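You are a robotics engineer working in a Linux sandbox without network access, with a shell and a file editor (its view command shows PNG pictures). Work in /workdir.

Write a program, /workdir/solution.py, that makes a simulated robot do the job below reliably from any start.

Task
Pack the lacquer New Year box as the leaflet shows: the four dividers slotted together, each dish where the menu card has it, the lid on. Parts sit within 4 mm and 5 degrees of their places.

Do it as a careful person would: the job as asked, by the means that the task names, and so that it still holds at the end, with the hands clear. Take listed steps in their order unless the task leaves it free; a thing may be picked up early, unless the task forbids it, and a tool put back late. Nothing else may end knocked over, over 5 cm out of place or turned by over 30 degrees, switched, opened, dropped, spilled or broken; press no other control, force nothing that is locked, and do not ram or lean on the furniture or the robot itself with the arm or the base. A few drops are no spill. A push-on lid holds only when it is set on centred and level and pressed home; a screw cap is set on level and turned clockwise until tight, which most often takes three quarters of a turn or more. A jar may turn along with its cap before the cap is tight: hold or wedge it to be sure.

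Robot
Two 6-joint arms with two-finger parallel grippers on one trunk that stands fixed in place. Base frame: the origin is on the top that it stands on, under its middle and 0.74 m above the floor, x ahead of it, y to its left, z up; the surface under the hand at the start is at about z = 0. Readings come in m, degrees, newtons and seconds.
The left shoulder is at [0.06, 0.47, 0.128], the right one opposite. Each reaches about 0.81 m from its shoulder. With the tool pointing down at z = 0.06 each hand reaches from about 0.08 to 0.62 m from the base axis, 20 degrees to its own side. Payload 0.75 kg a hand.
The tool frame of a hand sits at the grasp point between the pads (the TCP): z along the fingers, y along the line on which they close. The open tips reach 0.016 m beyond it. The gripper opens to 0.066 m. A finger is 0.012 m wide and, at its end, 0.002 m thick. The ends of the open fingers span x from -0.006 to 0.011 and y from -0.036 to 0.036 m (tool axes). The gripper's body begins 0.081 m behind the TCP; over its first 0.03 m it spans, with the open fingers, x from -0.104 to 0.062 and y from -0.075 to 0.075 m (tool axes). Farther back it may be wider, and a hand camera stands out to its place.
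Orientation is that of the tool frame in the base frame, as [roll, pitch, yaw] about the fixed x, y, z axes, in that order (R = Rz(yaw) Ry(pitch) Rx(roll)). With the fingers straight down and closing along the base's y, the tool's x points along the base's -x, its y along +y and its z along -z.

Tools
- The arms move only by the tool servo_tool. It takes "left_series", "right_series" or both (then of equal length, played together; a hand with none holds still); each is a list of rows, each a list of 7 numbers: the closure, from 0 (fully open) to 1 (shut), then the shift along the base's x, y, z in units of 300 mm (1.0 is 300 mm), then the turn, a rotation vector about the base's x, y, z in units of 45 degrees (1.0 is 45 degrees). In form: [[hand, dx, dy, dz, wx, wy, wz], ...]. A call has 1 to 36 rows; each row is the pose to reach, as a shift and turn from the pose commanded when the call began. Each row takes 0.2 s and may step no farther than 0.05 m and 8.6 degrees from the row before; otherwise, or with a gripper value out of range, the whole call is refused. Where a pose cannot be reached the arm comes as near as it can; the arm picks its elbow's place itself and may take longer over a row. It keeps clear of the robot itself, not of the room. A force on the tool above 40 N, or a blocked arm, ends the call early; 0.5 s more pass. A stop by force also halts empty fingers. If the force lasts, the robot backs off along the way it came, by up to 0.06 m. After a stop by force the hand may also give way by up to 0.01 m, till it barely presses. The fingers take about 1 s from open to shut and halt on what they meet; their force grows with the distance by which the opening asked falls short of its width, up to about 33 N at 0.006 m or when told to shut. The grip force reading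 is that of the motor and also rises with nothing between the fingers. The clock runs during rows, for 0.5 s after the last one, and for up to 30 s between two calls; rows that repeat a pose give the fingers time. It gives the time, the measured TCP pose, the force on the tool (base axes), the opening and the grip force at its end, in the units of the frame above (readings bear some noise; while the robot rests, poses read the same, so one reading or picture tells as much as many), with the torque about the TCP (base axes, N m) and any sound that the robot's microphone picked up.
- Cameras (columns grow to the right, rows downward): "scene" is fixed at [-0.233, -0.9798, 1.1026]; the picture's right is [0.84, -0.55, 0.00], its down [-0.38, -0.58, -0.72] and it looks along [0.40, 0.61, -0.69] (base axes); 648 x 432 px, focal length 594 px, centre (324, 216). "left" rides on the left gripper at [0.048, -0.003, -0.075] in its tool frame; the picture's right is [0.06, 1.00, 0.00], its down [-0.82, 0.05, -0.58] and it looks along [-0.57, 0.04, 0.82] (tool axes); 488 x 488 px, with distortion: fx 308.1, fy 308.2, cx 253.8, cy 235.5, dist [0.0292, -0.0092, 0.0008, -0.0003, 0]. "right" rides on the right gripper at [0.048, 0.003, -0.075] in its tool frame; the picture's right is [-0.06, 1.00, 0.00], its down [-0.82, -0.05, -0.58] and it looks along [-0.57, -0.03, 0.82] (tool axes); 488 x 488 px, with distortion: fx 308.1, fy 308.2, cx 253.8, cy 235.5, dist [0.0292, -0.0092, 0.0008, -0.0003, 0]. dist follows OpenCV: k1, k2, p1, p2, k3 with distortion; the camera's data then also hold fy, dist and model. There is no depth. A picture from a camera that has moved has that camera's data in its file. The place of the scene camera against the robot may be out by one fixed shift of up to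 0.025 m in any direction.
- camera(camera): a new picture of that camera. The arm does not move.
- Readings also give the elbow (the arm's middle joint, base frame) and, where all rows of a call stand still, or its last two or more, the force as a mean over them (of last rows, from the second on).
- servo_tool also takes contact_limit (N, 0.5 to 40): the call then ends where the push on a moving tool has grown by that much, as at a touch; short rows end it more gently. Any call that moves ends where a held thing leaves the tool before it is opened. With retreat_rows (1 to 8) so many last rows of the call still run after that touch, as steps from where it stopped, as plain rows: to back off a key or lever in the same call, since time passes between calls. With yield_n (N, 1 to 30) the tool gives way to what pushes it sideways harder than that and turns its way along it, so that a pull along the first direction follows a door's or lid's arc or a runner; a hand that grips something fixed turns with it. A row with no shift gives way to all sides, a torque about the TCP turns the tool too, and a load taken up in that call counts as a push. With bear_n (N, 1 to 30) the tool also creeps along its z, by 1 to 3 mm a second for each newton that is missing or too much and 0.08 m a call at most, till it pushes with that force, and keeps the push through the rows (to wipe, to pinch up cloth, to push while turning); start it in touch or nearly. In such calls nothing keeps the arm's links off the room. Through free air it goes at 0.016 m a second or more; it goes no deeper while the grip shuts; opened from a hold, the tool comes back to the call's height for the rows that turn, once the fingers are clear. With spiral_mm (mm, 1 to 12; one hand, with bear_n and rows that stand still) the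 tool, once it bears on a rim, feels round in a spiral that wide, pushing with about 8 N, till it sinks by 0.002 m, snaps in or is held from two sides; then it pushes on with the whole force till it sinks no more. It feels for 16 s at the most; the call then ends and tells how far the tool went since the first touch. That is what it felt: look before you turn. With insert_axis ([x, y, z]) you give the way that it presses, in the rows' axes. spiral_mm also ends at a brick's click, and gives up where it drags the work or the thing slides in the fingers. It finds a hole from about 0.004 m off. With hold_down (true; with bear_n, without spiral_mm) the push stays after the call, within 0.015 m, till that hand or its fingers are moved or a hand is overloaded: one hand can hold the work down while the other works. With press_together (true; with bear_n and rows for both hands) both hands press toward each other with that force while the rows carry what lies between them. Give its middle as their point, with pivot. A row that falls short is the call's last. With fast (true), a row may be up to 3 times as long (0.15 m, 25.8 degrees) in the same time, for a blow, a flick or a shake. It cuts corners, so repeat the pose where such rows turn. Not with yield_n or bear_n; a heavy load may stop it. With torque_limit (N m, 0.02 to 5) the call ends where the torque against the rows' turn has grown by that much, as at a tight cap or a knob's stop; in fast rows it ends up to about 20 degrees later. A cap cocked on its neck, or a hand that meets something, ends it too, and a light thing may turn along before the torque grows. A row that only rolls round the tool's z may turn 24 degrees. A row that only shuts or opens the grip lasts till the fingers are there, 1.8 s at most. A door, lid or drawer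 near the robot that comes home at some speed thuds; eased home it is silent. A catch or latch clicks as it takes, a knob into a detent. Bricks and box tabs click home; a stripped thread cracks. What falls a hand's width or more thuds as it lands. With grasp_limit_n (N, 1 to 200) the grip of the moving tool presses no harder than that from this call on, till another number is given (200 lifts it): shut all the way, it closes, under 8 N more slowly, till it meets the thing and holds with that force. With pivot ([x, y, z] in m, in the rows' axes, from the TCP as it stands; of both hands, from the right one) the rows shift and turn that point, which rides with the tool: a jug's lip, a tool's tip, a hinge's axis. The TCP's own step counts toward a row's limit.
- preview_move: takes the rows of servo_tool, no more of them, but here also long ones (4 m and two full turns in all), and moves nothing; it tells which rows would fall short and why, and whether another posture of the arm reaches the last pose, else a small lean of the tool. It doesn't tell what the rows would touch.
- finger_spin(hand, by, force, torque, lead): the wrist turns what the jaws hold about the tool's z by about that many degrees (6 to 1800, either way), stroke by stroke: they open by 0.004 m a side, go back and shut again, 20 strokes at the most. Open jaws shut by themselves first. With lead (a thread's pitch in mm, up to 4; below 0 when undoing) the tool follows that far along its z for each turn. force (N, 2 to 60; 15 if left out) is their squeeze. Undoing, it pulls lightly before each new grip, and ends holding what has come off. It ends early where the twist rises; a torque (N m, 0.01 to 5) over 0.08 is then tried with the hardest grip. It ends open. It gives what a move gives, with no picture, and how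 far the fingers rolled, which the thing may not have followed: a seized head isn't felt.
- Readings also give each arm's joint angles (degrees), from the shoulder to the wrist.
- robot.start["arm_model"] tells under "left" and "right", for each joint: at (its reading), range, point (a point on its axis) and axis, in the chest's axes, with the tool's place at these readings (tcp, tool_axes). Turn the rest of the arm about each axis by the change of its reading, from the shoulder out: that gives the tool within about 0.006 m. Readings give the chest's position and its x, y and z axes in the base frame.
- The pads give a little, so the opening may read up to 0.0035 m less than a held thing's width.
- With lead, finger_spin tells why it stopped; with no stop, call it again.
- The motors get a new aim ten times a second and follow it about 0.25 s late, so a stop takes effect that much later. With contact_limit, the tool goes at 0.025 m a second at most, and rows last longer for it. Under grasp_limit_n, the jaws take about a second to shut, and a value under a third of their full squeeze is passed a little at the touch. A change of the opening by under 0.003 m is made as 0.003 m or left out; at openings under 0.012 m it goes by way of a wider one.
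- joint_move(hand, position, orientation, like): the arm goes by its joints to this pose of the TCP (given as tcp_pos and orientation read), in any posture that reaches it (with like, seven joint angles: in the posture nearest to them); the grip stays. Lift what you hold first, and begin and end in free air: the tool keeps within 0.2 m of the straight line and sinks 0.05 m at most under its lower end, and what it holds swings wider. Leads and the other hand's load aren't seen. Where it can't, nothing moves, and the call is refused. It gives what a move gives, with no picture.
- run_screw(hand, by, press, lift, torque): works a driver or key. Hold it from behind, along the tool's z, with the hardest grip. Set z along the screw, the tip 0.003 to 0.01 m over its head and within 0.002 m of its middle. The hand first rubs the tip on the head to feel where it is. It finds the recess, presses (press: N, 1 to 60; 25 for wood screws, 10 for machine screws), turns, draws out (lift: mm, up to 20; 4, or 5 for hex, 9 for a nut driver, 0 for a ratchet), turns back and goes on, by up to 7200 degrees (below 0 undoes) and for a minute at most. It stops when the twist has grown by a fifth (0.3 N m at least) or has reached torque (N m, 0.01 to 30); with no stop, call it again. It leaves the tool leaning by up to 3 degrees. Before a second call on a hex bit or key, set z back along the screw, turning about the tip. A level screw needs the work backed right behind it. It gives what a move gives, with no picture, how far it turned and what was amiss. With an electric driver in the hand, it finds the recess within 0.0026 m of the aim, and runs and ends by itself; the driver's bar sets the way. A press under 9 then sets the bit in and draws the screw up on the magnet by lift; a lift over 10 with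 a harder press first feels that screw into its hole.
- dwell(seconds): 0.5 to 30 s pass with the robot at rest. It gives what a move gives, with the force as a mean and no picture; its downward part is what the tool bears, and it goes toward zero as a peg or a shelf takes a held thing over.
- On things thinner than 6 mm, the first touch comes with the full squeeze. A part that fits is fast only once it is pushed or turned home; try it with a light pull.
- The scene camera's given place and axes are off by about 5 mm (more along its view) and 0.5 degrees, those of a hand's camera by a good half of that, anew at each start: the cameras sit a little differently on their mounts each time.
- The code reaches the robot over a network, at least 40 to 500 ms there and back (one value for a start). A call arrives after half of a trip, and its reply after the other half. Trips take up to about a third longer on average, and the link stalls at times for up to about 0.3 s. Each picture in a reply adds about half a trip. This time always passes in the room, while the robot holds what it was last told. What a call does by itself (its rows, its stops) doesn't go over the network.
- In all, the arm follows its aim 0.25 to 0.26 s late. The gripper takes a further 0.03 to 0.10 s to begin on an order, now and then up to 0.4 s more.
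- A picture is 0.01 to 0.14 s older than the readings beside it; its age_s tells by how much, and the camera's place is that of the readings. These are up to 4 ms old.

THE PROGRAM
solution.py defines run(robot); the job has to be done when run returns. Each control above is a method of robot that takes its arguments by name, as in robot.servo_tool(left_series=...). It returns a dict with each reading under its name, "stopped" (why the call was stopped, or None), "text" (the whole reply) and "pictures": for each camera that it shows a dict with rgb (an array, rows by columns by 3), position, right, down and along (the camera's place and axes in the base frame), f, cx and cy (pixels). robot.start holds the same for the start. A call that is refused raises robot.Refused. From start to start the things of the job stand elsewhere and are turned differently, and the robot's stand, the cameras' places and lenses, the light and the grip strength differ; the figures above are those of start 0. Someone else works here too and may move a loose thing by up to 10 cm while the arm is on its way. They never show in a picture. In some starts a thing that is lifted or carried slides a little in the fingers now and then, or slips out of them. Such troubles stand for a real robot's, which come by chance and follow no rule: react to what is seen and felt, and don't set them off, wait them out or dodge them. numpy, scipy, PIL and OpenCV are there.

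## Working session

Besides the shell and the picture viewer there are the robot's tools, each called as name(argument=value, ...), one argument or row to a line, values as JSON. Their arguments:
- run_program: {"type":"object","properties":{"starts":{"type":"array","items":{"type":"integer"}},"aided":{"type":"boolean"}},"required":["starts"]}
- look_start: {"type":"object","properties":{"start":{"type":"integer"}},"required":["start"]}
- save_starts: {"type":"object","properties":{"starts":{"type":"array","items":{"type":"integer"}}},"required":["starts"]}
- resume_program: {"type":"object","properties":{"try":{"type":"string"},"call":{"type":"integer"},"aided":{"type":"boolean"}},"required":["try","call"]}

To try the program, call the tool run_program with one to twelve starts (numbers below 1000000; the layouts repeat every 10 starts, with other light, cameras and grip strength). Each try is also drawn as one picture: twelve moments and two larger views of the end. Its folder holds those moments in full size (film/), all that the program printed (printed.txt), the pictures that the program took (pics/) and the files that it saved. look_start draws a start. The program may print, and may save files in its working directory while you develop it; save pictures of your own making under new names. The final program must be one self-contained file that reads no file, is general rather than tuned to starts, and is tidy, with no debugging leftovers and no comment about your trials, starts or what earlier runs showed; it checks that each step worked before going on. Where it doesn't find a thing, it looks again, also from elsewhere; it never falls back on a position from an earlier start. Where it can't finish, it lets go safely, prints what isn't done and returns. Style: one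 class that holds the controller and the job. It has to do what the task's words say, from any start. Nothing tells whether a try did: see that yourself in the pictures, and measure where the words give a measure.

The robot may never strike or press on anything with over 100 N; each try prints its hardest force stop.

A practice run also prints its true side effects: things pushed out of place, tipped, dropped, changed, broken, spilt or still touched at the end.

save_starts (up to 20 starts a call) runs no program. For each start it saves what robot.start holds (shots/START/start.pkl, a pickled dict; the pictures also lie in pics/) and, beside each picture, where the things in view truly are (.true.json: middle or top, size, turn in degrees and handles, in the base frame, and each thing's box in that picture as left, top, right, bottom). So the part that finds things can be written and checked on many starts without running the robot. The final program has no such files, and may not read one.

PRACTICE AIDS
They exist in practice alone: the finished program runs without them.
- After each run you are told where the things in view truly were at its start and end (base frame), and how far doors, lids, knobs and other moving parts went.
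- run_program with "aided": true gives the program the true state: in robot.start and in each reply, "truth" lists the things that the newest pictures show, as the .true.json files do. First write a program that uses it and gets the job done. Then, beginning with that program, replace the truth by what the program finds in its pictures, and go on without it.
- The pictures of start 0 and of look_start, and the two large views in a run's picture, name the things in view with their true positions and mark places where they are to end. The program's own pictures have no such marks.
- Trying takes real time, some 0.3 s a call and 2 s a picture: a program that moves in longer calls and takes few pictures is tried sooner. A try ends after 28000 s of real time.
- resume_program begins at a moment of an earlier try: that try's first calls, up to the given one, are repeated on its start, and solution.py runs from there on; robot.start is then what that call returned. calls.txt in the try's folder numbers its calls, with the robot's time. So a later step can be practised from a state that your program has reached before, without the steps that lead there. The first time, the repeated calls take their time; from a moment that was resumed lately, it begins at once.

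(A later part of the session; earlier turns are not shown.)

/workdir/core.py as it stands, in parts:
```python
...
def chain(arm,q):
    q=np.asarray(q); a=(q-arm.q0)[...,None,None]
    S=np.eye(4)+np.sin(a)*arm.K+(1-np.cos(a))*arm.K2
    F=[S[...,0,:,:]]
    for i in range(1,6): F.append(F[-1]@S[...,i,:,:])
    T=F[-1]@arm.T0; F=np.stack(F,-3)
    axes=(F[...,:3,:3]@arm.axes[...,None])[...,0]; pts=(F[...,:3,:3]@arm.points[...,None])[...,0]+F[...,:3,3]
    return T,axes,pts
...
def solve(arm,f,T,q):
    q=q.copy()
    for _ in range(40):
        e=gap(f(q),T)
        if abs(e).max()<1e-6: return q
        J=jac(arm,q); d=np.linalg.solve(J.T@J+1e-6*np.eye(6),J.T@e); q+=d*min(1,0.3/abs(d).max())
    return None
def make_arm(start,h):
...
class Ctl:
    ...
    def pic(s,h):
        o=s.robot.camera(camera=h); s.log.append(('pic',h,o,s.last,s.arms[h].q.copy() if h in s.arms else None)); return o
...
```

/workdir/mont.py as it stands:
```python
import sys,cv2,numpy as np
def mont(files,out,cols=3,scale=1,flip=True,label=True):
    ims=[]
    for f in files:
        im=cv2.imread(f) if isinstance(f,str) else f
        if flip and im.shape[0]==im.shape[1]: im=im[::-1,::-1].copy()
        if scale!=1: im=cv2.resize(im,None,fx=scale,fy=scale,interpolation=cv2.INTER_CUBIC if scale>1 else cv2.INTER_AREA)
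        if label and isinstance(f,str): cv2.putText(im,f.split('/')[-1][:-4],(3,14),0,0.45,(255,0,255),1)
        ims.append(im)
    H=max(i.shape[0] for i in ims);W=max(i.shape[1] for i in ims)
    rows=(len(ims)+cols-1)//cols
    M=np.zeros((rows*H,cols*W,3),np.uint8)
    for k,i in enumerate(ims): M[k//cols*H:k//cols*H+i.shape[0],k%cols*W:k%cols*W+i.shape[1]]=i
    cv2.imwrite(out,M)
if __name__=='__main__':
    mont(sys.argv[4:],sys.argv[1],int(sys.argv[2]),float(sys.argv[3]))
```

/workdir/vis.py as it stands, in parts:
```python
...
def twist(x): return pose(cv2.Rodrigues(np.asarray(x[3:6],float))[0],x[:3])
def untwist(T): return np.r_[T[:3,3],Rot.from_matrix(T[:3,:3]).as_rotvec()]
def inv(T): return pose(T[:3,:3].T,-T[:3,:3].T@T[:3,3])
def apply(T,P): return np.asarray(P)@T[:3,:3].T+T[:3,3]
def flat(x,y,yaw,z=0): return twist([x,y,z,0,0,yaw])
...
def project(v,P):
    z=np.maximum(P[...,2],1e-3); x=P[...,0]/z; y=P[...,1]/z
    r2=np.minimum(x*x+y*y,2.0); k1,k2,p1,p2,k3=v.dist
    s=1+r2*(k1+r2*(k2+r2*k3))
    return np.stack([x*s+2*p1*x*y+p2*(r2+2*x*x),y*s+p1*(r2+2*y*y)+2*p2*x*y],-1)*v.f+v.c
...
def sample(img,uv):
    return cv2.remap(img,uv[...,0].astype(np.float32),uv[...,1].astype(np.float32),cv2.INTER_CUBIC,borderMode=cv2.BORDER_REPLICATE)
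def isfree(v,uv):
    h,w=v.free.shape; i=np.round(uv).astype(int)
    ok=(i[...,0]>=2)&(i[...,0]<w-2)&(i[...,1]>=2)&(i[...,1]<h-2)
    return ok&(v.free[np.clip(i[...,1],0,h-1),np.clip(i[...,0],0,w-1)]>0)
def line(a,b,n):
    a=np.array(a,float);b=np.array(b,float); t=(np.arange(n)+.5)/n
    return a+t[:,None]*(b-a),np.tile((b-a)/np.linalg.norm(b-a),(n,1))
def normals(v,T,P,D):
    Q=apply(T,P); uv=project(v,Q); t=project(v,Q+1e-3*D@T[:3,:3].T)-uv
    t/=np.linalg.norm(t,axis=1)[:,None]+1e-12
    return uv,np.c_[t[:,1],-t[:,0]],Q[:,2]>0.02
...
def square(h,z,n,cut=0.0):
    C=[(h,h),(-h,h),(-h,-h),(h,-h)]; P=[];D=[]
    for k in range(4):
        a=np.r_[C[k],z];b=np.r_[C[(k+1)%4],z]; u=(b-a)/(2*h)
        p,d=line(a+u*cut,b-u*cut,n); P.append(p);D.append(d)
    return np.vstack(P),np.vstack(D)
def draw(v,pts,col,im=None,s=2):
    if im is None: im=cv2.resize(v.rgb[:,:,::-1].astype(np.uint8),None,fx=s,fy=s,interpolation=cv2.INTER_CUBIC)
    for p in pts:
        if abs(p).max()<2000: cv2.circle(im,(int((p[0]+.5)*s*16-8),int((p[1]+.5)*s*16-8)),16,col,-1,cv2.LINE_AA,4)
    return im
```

View /workdir/v/a.png

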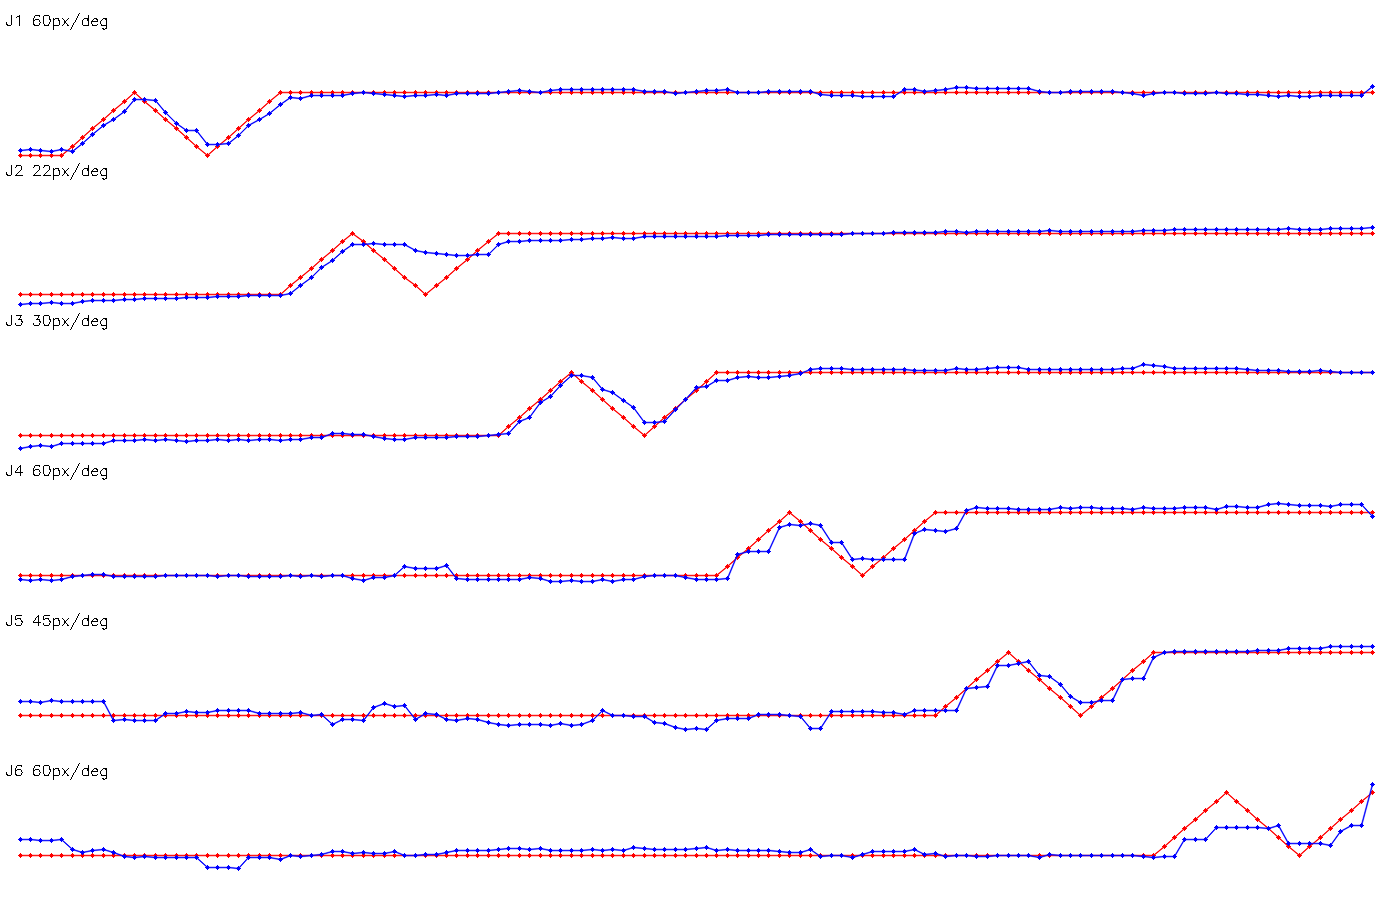

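```bash
cd /workdir; cat > see.py <<'EOF'
import numpy as np, cv2
from types import SimpleNamespace as NS
from scipy.optimize import least_squares
from vis import pose,twist,untwist,inv,apply,flat,project,rays,onplane,sample,isfree,line,normals,square,draw
MOUNT={'left':twist([0.048,-0.003,-0.075,-0.48941,-0.46269,1.45936]),'right':twist([0.048,0.003,-0.075,-0.46869,-0.49862,1.57512])}
FINGER=np.array([[.3,-.2,15.4],[-14.5,3.8,-25.6],[9.4,-.1,14.6],[.5,-.2,14.3],[9.2,1.3,16.9],[14.8,13,-11.2]])*1e-3
def make_view(pic,mount=None,width=None):
    rgb=cv2.GaussianBlur(pic['rgb'].astype(np.float32),(0,0),0.6); r,g,b=rgb.transpose(2,0,1)
    v=NS(rgb=rgb,f=np.array([pic['f'],pic.get('fy',pic['f'])]),c=np.array([pic['cx'],pic['cy']]),dist=np.array(pic.get('dist',np.zeros(5)),float))
    v.red=r-np.maximum(g,b); v.yellow=np.minimum(r,g)-b; v.redness=v.red/(r+25)
    v.free=np.ones(r.shape,np.uint8)
    if mount is not None:
        far=FINGER[0]+(FINGER[1]-FINGER[0])*1.9; out=FINGER[4]+(FINGER[5]-FINGER[4])*1.65
        for s in (1,-1):
            P=(np.array([FINGER[2],FINGER[0],far,far+[0,.09,0],out+[0,.06,0],out,FINGER[4]])+[0,width/2,0])*[1,s,1]
            cv2.fillPoly(v.free,[project(v,apply(inv(mount),P)).round().astype(np.int32)],0)
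        v.free=cv2.erode(v.free,np.ones((7,7),np.uint8))
    return v
def trace(v,e,T,reach):
    uv,n,front=normals(v,T,e.P,e.D)
    s=np.arange(-reach-3,reach+3.1,0.5); pts=uv[:,None]+n[:,None]*s[:,None]
    prof=sample(e.img,pts); ok=isfree(v,pts); ok=ok[:,10:]&ok[:,:-10]; s=s[5:-5]
    if e.kind=='ridge': g=prof[:,5:-5]+.5*(prof[:,4:-6]+prof[:,6:-4])-prof[:,10:]-prof[:,:-10]; g/=2
    else:
        g=prof[:,7:-3]-prof[:,3:-7]
        g=np.linalg.norm(g,axis=2) if g.ndim==3 else g*e.kind
    g=g*ok
    k=np.clip((g*(1-0.3*(s/reach)**2)).argmax(1),1,len(s)-2); i=np.arange(len(k))
    a,b,c=g[i,k-1],g[i,k],g[i,k+1]
    d=s[k]+0.25*np.clip((a-c)/np.minimum(a-2*b+c,-1e-6),-2,2)
    seen=front&ok[:,len(s)//2]
    return uv+n*d[:,None],n,seen&(b>e.least)&ok[i,k-1]&ok[i,k+1]&(b>=a)&(b>=c),seen
def edge(PD,img,kind,least,sigma,tag=0): return NS(P=PD[0],D=PD[1],img=img,kind=kind,least=least,sigma=sigma,tag=tag)
def fit(v,T0,model,spread,reaches):
    x=np.zeros(6); spread=np.array(spread,float)
    for reach in reaches:
        T=T0@twist(x); P=[];N=[];F=[];W=[];S=[];seen=0;tags=[]
        for e in model(v,T,reach):
            f,n,good,vis=trace(v,e,T,reach); seen+=vis.sum(); k=good.sum()
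            P.append(e.P[good]);N.append(n[good]);F.append(f[good]);W.append(np.full(k,1/(e.sigma*np.sqrt(1+k/2.5))));S.append(np.full(k,max(e.sigma*1.5,.4,reach/4)));tags.append(np.full(k,e.tag))
        P,N,F,W,S=(np.concatenate(a) for a in (P,N,F,W,S))
        if len(P)<6: return None
        for _ in range(4):
            T=T0@twist(x)
            def miss(d): return ((project(v,apply(T@twist(d),P))-F)*N).sum(1)
            r=miss(np.zeros(6)); J=np.stack([(miss(d)-r)/1e-6 for d in np.eye(6)*1e-6],1)
            w=W/np.sqrt(1+(r/S)**2)**(1.5 if reach<4 else 1); A=J*w[:,None]
            x=x-np.linalg.solve(A.T@A+np.diag(spread**-2),A.T@(r*w)+x/spread**2)
    Q,R=np.linalg.qr(A); good=abs(r)<2*S
    return NS(T=T0@twist(x),at=T,R=R,r=Q.T@(r*w),x=x,n=int(good.sum()),share=good.sum()/max(seen,1),F=F[good],obs=(P,N,F,w,np.concatenate(tags)),mad=np.median(abs(r)))
def sides(h,z,n,cut=0.004):
    P,D=square(h,z,n,cut); return [(P[k*n:(k+1)*n],D[k*n:(k+1)*n]) for k in range(4)]
OUT=np.array([[0,1,0],[-1,0,0],[0,-1,0],[1,0,0]])
def box_model(v,T,reach):
    eye=inv(T)[:3,3]
    E=[edge(pd,v.redness,1,0.2,0.8,1) for pd in sides(0.1005,0.052,30)]
    if reach<=3:
        for out,pd,st in zip(OUT,sides(0.106,0.052,30),sides(0.106,STRIPE,30)):
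            if eye@out<0.104: E.append(edge(pd,v.rgb,0,25,0.25,0))
            elif (eye@out-0.106)>0.35*(eye[2]-0.05): E.append(edge(st,v.yellow,'ridge',8,0.4,2))
    return E
STRIPE=0.043; LID_Z=0.012; LID_LINE=0.097
def lid_model(v,T,reach):
    eye=inv(T)[:3,3]
    E=[edge(pd,v.yellow,'ridge',4,0.25,3) for pd in sides(LID_LINE,LID_Z,30,0.008)]
    if reach<=3: E+=[edge(pd,v.rgb,0,25,0.35,4) for out,pd in zip(OUT,sides(0.106,LID_Z,30)) if eye@out<0.1]
    return E
def finger_model(width):
    def model(v,T,reach):
        E=[]
        for s in (1,-1):
            for k in range(3):
                P,D=line(*((FINGER[2*k:2*k+2]+[0,width/2,0])*[1,s,1]),(24,8,24)[k]); E.append(edge((P,D),v.rgb,0,20,0.3))
        return E
    return model
EOF
cat > an9.py <<'EOF'
import pickle,sys
from core import *
from see import *
from mont import mont
np.set_printoptions(precision=2,suppress=True,linewidth=220)
D=sys.argv[1]
L=pickle.load(open(D+'/log.pkl','rb')); st=L[0][1]; a=make_arm(st,'right')
TR={t['name']:t for t in st['truth']}
def tp(t): return flat(t['centre'][0],t['centre'][1],np.radians(t['yaw']+90))
Pc=[e for e in L if e[0]=='pic' and e[1]=='right']
# mount from the fingers
xs=[]
for e in Pc[::3]:
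    v=make_view(e[2]['pictures']['right'])
    m=fit(v,inv(MOUNT['right']),finger_model(e[3]['right_width']),[.004,.003,.005,.005,.005,.005],(16,10,6,3,2,2))
    xs.append(untwist(inv(m.T)@inv(MOUNT['right']))*np.r_[[1e3]*3,[57.3]*3])
print('mount',np.median(xs,0),np.std(xs,0)); mx=np.median(xs,0)/np.r_[[1e3]*3,[57.3]*3]
def cam(x,q):
    T,A,P=chain(a,q); com=(P[...,4,:]+T[...,:3,3])/2
    lever=(np.cross(com[...,None,:]-P,[0,0,-1.])*A).sum(-1)/.3
    return twist(x[18:24])@chain(a,q+x[:6]+x[12:18]*lever)[0]@twist(x[6:12])@MOUNT['right']
x=np.zeros(24); x[6:12]=mx
obj={'box':tp(TR['lacquer box']),'lid':tp(TR['lacquer lid'])}
for rnd in range(3):
    R=[];ims=[]
    for i,e in enumerate(Pc):
        v=make_view(e[2]['pictures']['right'],twist(mx)@MOUNT['right'],e[3]['right_width'])
        for k,mod in (('box',box_model),('lid',lid_model)):
            if rnd==0 and (k!='box' or i>=12): continue
            T=inv(cam(x,e[4]))@obj[k]
            m=fit(v,T,mod,[.02]*3+[.08]*3 if rnd==0 else [.005]*3+[.02]*3,(40,25,14,8,4,3,2) if rnd==0 else (10,6,3,2,2))
            if m and m.n>60 and m.share>.5: R.append((k,e[4],m,v))
            if m and rnd==2 and i in (3,13,17,24): ims.append(draw(v,m.F,(0,255,0),s=1))
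    def res(y,lock,split=False):
        O={k:obj[k]@flat(*y[24+3*j:27+3*j]) for j,k in enumerate(obj)}; out=[]
        C=cam(y,np.array([r[1] for r in R]))
        for (k,q,m,v),c in zip(R,C):
            P,N,F,w,tag=m.obs; P=P.copy(); o=OUT[np.argmax(P@OUT.T,1)]
            P+=o*y[30:35][tag][:,None]; P[:,2]+=y[35:40][tag]
            r=((project(v,apply(inv(c)@O[k],P))-F)*N).sum(1); out.append((r,w,tag) if split else r*w)
        if split: return out
        sp=np.r_[np.radians([1.5,1.5,1.5,4,3,3]),[.001]*3,[.005]*3,np.radians([.001,.5,.5,.5,.5,.001])*lock[0],np.r_[[.005]*3,[.01]*3]*lock[1],[.02]*6,1e-5,.001,1e-5,.003,1e-5,1e-5,1e-5,.003,.003,.003]
        y0=np.zeros(40); y0[6:12]=mx
        return np.r_[np.concatenate(out),(y-y0)/sp]
    for lock in ((1,1),) if rnd<2 else ((1e-3,1e-3),(1,1e-3),(1e-3,1),(1,1)):
        r=least_squares(res,np.r_[x,np.zeros(16)],args=(lock,),x_scale=.01,max_nfev=12); y=r.x
        S=res(y,lock,True); rr=np.concatenate([s[0] for s in S]); tg=np.concatenate([s[2] for s in S])
        print(rnd,lock,len(R),'cost %.0f'%r.cost,'mad',np.array([np.median(abs(rr[tg==t])) for t in range(5) if (tg==t).any()]),'dq',np.degrees(y[:6]),'mount',y[6:9]*1e3,np.degrees(y[9:12]),'sag',np.degrees(y[13:17]),'base',y[18:21]*1e3,np.degrees(y[21:24]),'\n      obj',y[24:30]*([1e3,1e3,57.3]*2),'out',y[30:35]*1e3,'z',y[35:40]*1e3)
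    x=y[:24]; obj={k:obj[k]@flat(*y[24+3*j:27+3*j]) for j,k in enumerate(obj)}
pickle.dump((x,obj),open(D+'/cal.pkl','wb'))
mont(ims[:6],'v/a.png',3)
EOF
python3 an9.py runs/006_start2
```

```text
mount [-0.33  2.02  4.2   0.08  0.18  0.06] [0.56 0.57 1.71 0.08 0.07 0.21]
0 (1, 1) 12 cost 130 mad [0.31 0.38] dq [ 0.2  -0.94 -0.64 -0.59 -1.28 -6.06] mount [-1.27  2.16  6.21] [ 0.06 -0.01  0.  ] sag [ 0.1   0.45 -0.04 -0.38] base [-0.4  -0.06 -3.79] [-0.59  0.58 -0.01] 
      obj [ 6.41 -0.46 -0.03 -0.    0.   -0.  ] out [-0.    0.17 -0.    0.    0.  ] z [ 0. -0.  0.  0.  0.]
1 (1, 1) 30 cost 9824 mad [0.85 0.74 0.82 0.73 0.81] dq [-0.02  0.26 -4.93 -0.83 -0.33 -6.5 ] mount [-1.37 -0.07  1.51] [-0.37  0.11 -0.  ] sag [-0.21  3.81 -1.19 -8.41] base [-0.23  0.45 -7.16] [ 0.21  0.42 -0.02] 
      obj [-0.52 -4.4  -0.06  3.16 -2.78  0.2 ] out [-0.02 -0.07 -0.   -1.52 -0.01] z [-0.    0.   -1.22  0.3  -1.9 ]
2 (0.001, 0.001) 31 cost 4044 mad [0.62 0.66 0.33 0.35 0.6 ] dq [ 0.17  0.62 -0.72 -0.84 -0.91 -6.03] mount [-2.05  3.18  2.52] [0.18 0.43 0.  ] sag [-0.  0. -0.  0.] base [-0. -0. -0.] [0. 0. 0.] 
      obj [-0.34  1.88 -0.01  1.48  1.46 -0.17] out [ 0.02  0.38 -0.   -1.47 -0.01] z [0.01 0.   0.47 2.66 0.51]
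2 (1, 0.001) 31 cost 3610 mad [0.55 0.62 0.48 0.4  0.63] dq [ 0.15  0.85 -2.88 -0.81 -1.14 -6.06] mount [-2.46  2.87  3.49] [ 0.14  0.39 -0.  ] sag [-0.2   2.25 -0.63 -2.5 ] base [-0. -0. -0.] [ 0. -0. -0.] 
      obj [ 1.    2.62 -0.02  2.96  1.54 -0.14] out [ 0.    0.29 -0.   -1.59 -0.01] z [ 0.01 -0.   -0.43  2.68  0.44]
2 (0.001, 1) 31 cost 3771 mad [0.6  0.6  0.2  0.38 0.54] dq [ 0.17  0.32 -0.94 -0.8  -0.53 -6.05] mount [-1.98  3.16  1.92] [0.15 0.43 0.  ] sag [ 0.  0. -0. -0.] base [-0.   -0.2  -5.62] [ 0.17 -0.24  0.02] 
      obj [-1.07  1.7   0.01  1.52  1.7  -0.19] out [ 0.01  0.47 -0.   -1.37 -0.01] z [ 0.   -0.   -0.37  1.07 -0.91]
2 (1, 1) 31 cost 3254 mad [0.52 0.56 0.35 0.37 0.53] dq [ 0.17  0.07 -2.77 -0.8  -0.98 -6.05] mount [-2.28  2.91 -2.78] [0.13 0.37 0.  ] sag [-0.02  2.26 -3.08 -5.72] base [ -0.06  -0.23 -10.95] [ 0.11 -0.18  0.01] 
      obj [-0.43  2.11 -0.01  1.9   1.62 -0.16] out [-0.    0.38  0.   -1.56 -0.01] z [ 0.   -0.   -0.94  1.44 -0.72]
```

View /workdir/v/a.png

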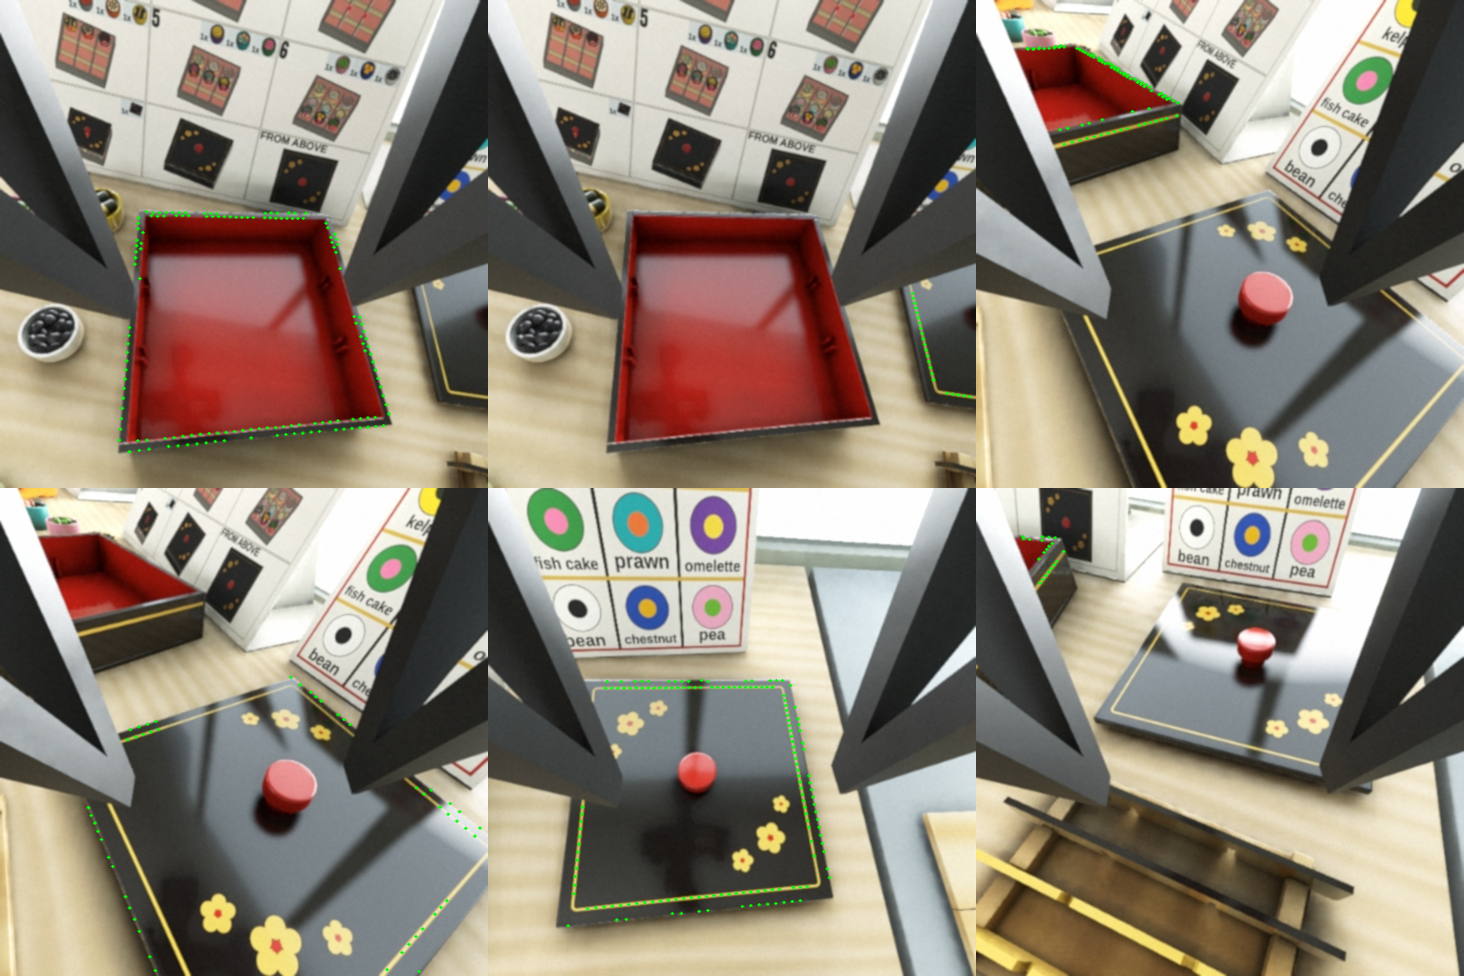

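```bash
cd /workdir; ls -la; wc -l *.py; ls runs; cat vis.py
```

```text
total 108
drwxr-xr-x  8 agent agent 4096 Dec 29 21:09 .
drwxr-xr-x 22 root  root  4096 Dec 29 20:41 ..
drwxr-xr-x  2 agent agent 4096 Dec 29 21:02 __pycache__
-rw-r--r--  1 agent agent 2780 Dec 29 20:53 an1.py
-rw-r--r--  1 agent agent 2005 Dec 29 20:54 an2.py
-rw-r--r--  1 agent agent 1304 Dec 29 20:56 an3.py
-rw-r--r--  1 agent agent 1368 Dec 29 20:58 an4.py
-rw-r--r--  1 agent agent 1876 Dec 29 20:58 an5.py
-rw-r--r--  1 agent agent 2997 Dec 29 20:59 an6.py
-rw-r--r--  1 agent agent 1297 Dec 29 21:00 an7.py
-rw-r--r--  1 agent agent  539 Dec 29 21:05 an8.py
-rw-r--r--  1 agent agent 3180 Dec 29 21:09 an9.py
-rw-r--r--  1 agent agent 4768 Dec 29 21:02 core.py
-rw-r--r--  1 agent agent 1618 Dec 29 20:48 dev0.py
-rw-r--r--  1 agent agent 1276 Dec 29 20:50 kin.py
-rw-r--r--  1 agent agent  847 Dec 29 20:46 mont.py
drwxr-xr-x  2 agent agent 4096 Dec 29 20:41 pics
drwxr-xr-x 10 agent agent 4096 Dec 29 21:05 runs
-rw-r--r--  1 agent agent 4420 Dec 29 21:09 see.py
drwxr-xr-x 22 agent agent 4096 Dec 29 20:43 shots
-rw-r--r--  1 agent agent  763 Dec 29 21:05 solution.py
drwxr-xr-x  3 agent agent 4096 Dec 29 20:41 start0
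drwxr-xr-x  2 agent agent 4096 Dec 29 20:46 v
-rw-r--r--  1 agent agent 3317 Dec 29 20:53 vis.py
-rw-r--r--  1 agent agent  229 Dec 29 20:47 zoom.py
   49 an1.py
   39 an2.py
   25 an3.py
   22 an4.py
   32 an5.py
   48 an6.py
   23 an7.py
   11 an8.py
   51 an9.py
   87 core.py
   27 dev0.py
   26 kin.py
   16 mont.py
   75 see.py
   17 solution.py
   64 vis.py
    5 zoom.py
  617 total
002_start1
003_start1
004_start1
004_start2
004_start8
005_start2
006_start2
007_start2
import numpy as np, cv2
from types import SimpleNamespace as NS
from scipy.spatial.transform import Rotation as Rot
from scipy.ndimage import map_coordinates
from scipy.optimize import least_squares
def pose(R,p):
    T=np.eye(4); T[:3,:3]=R; T[:3,3]=p; return T
def twist(x): return pose(cv2.Rodrigues(np.asarray(x[3:6],float))[0],x[:3])
def untwist(T): return np.r_[T[:3,3],Rot.from_matrix(T[:3,:3]).as_rotvec()]
def inv(T): return pose(T[:3,:3].T,-T[:3,:3].T@T[:3,3])
def apply(T,P): return np.asarray(P)@T[:3,:3].T+T[:3,3]
def flat(x,y,yaw,z=0): return twist([x,y,z,0,0,yaw])
def mkview(pic):
    R=Rot.from_matrix(np.array([pic['right'],pic['down'],pic['along']]).T).as_matrix()
    v=NS(rgb=pic['rgb'].astype(np.float32),T=pose(R,pic['position']),f=np.array([pic['f'],pic.get('fy',pic['f'])]),c=np.array([pic['cx'],pic['cy']]),dist=np.array(pic.get('dist',np.zeros(5)),float))
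    v.free=np.ones(v.rgb.shape[:2],np.uint8)
    return v
def project(v,P):
    z=np.maximum(P[...,2],1e-3); x=P[...,0]/z; y=P[...,1]/z
    r2=np.minimum(x*x+y*y,2.0); k1,k2,p1,p2,k3=v.dist
    s=1+r2*(k1+r2*(k2+r2*k3))
    return np.stack([x*s+2*p1*x*y+p2*(r2+2*x*x),y*s+p1*(r2+2*y*y)+2*p2*x*y],-1)*v.f+v.c
def rays(v,uv):
    K=np.array([[v.f[0],0,v.c[0]],[0,v.f[1],v.c[1]],[0,0,1]])
    xy=cv2.undistortPoints(np.asarray(uv,float).reshape(-1,1,2),K,v.dist).reshape(-1,2)
    return np.c_[xy,np.ones(len(xy))]
def onplane(v,T,uv,z):
    d=rays(v,uv)@T[:3,:3].T
    return T[:3,3]+d*((z-T[2,3])/d[:,2])[:,None]
def sample(img,uv):
    return cv2.remap(img,uv[...,0].astype(np.float32),uv[...,1].astype(np.float32),cv2.INTER_CUBIC,borderMode=cv2.BORDER_REPLICATE)
def isfree(v,uv):
    h,w=v.free.shape; i=np.round(uv).astype(int)
    ok=(i[...,0]>=2)&(i[...,0]<w-2)&(i[...,1]>=2)&(i[...,1]<h-2)
    return ok&(v.free[np.clip(i[...,1],0,h-1),np.clip(i[...,0],0,w-1)]>0)
def line(a,b,n):
    a=np.array(a,float);b=np.array(b,float); t=(np.arange(n)+.5)/n
    return a+t[:,None]*(b-a),np.tile((b-a)/np.linalg.norm(b-a),(n,1))
def normals(v,T,P,D):
    Q=apply(T,P); uv=project(v,Q); t=project(v,Q+1e-3*D@T[:3,:3].T)-uv
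    t/=np.linalg.norm(t,axis=1)[:,None]+1e-12
    return uv,np.c_[t[:,1],-t[:,0]],Q[:,2]>0.02
def search(v,img,uv,n,reach,sign,least):
    s=np.arange(-reach-1.5,reach+1.6,0.5)
    pts=uv[:,None]+n[:,None]*s[:,None]
    prof=sample(img,pts); g=prof[:,4:]-prof[:,:-4]; s=s[2:-2]
    g=np.linalg.norm(g,axis=2) if g.ndim==3 else (g*sign if sign else abs(g))
    ok=isfree(v,pts); ok=ok[:,4:]&ok[:,:-4]
    g=g*ok
    k=np.clip((g*(1-0.3*(s/reach)**2)).argmax(1),1,len(s)-2); i=np.arange(len(k))
    a,b,c=g[i,k-1],g[i,k],g[i,k+1]
    d=s[k]+0.5*np.clip(0.5*(a-c)/np.minimum(a-2*b+c,-1e-6),-1,1)
    return uv+n*d[:,None],(b>least)&ok[i,k-1]&ok[i,k+1]&(abs(d)<reach+.3),b
def square(h,z,n,cut=0.0):
    C=[(h,h),(-h,h),(-h,-h),(h,-h)]; P=[];D=[]
    for k in range(4):
        a=np.r_[C[k],z];b=np.r_[C[(k+1)%4],z]; u=(b-a)/(2*h)
        p,d=line(a+u*cut,b-u*cut,n); P.append(p);D.append(d)
    return np.vstack(P),np.vstack(D)
def draw(v,pts,col,im=None,s=2):
    if im is None: im=cv2.resize(v.rgb[:,:,::-1].astype(np.uint8),None,fx=s,fy=s,interpolation=cv2.INTER_CUBIC)
    for p in pts:
        if abs(p).max()<2000: cv2.circle(im,(int((p[0]+.5)*s*16-8),int((p[1]+.5)*s*16-8)),16,col,-1,cv2.LINE_AA,4)
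    return im
```

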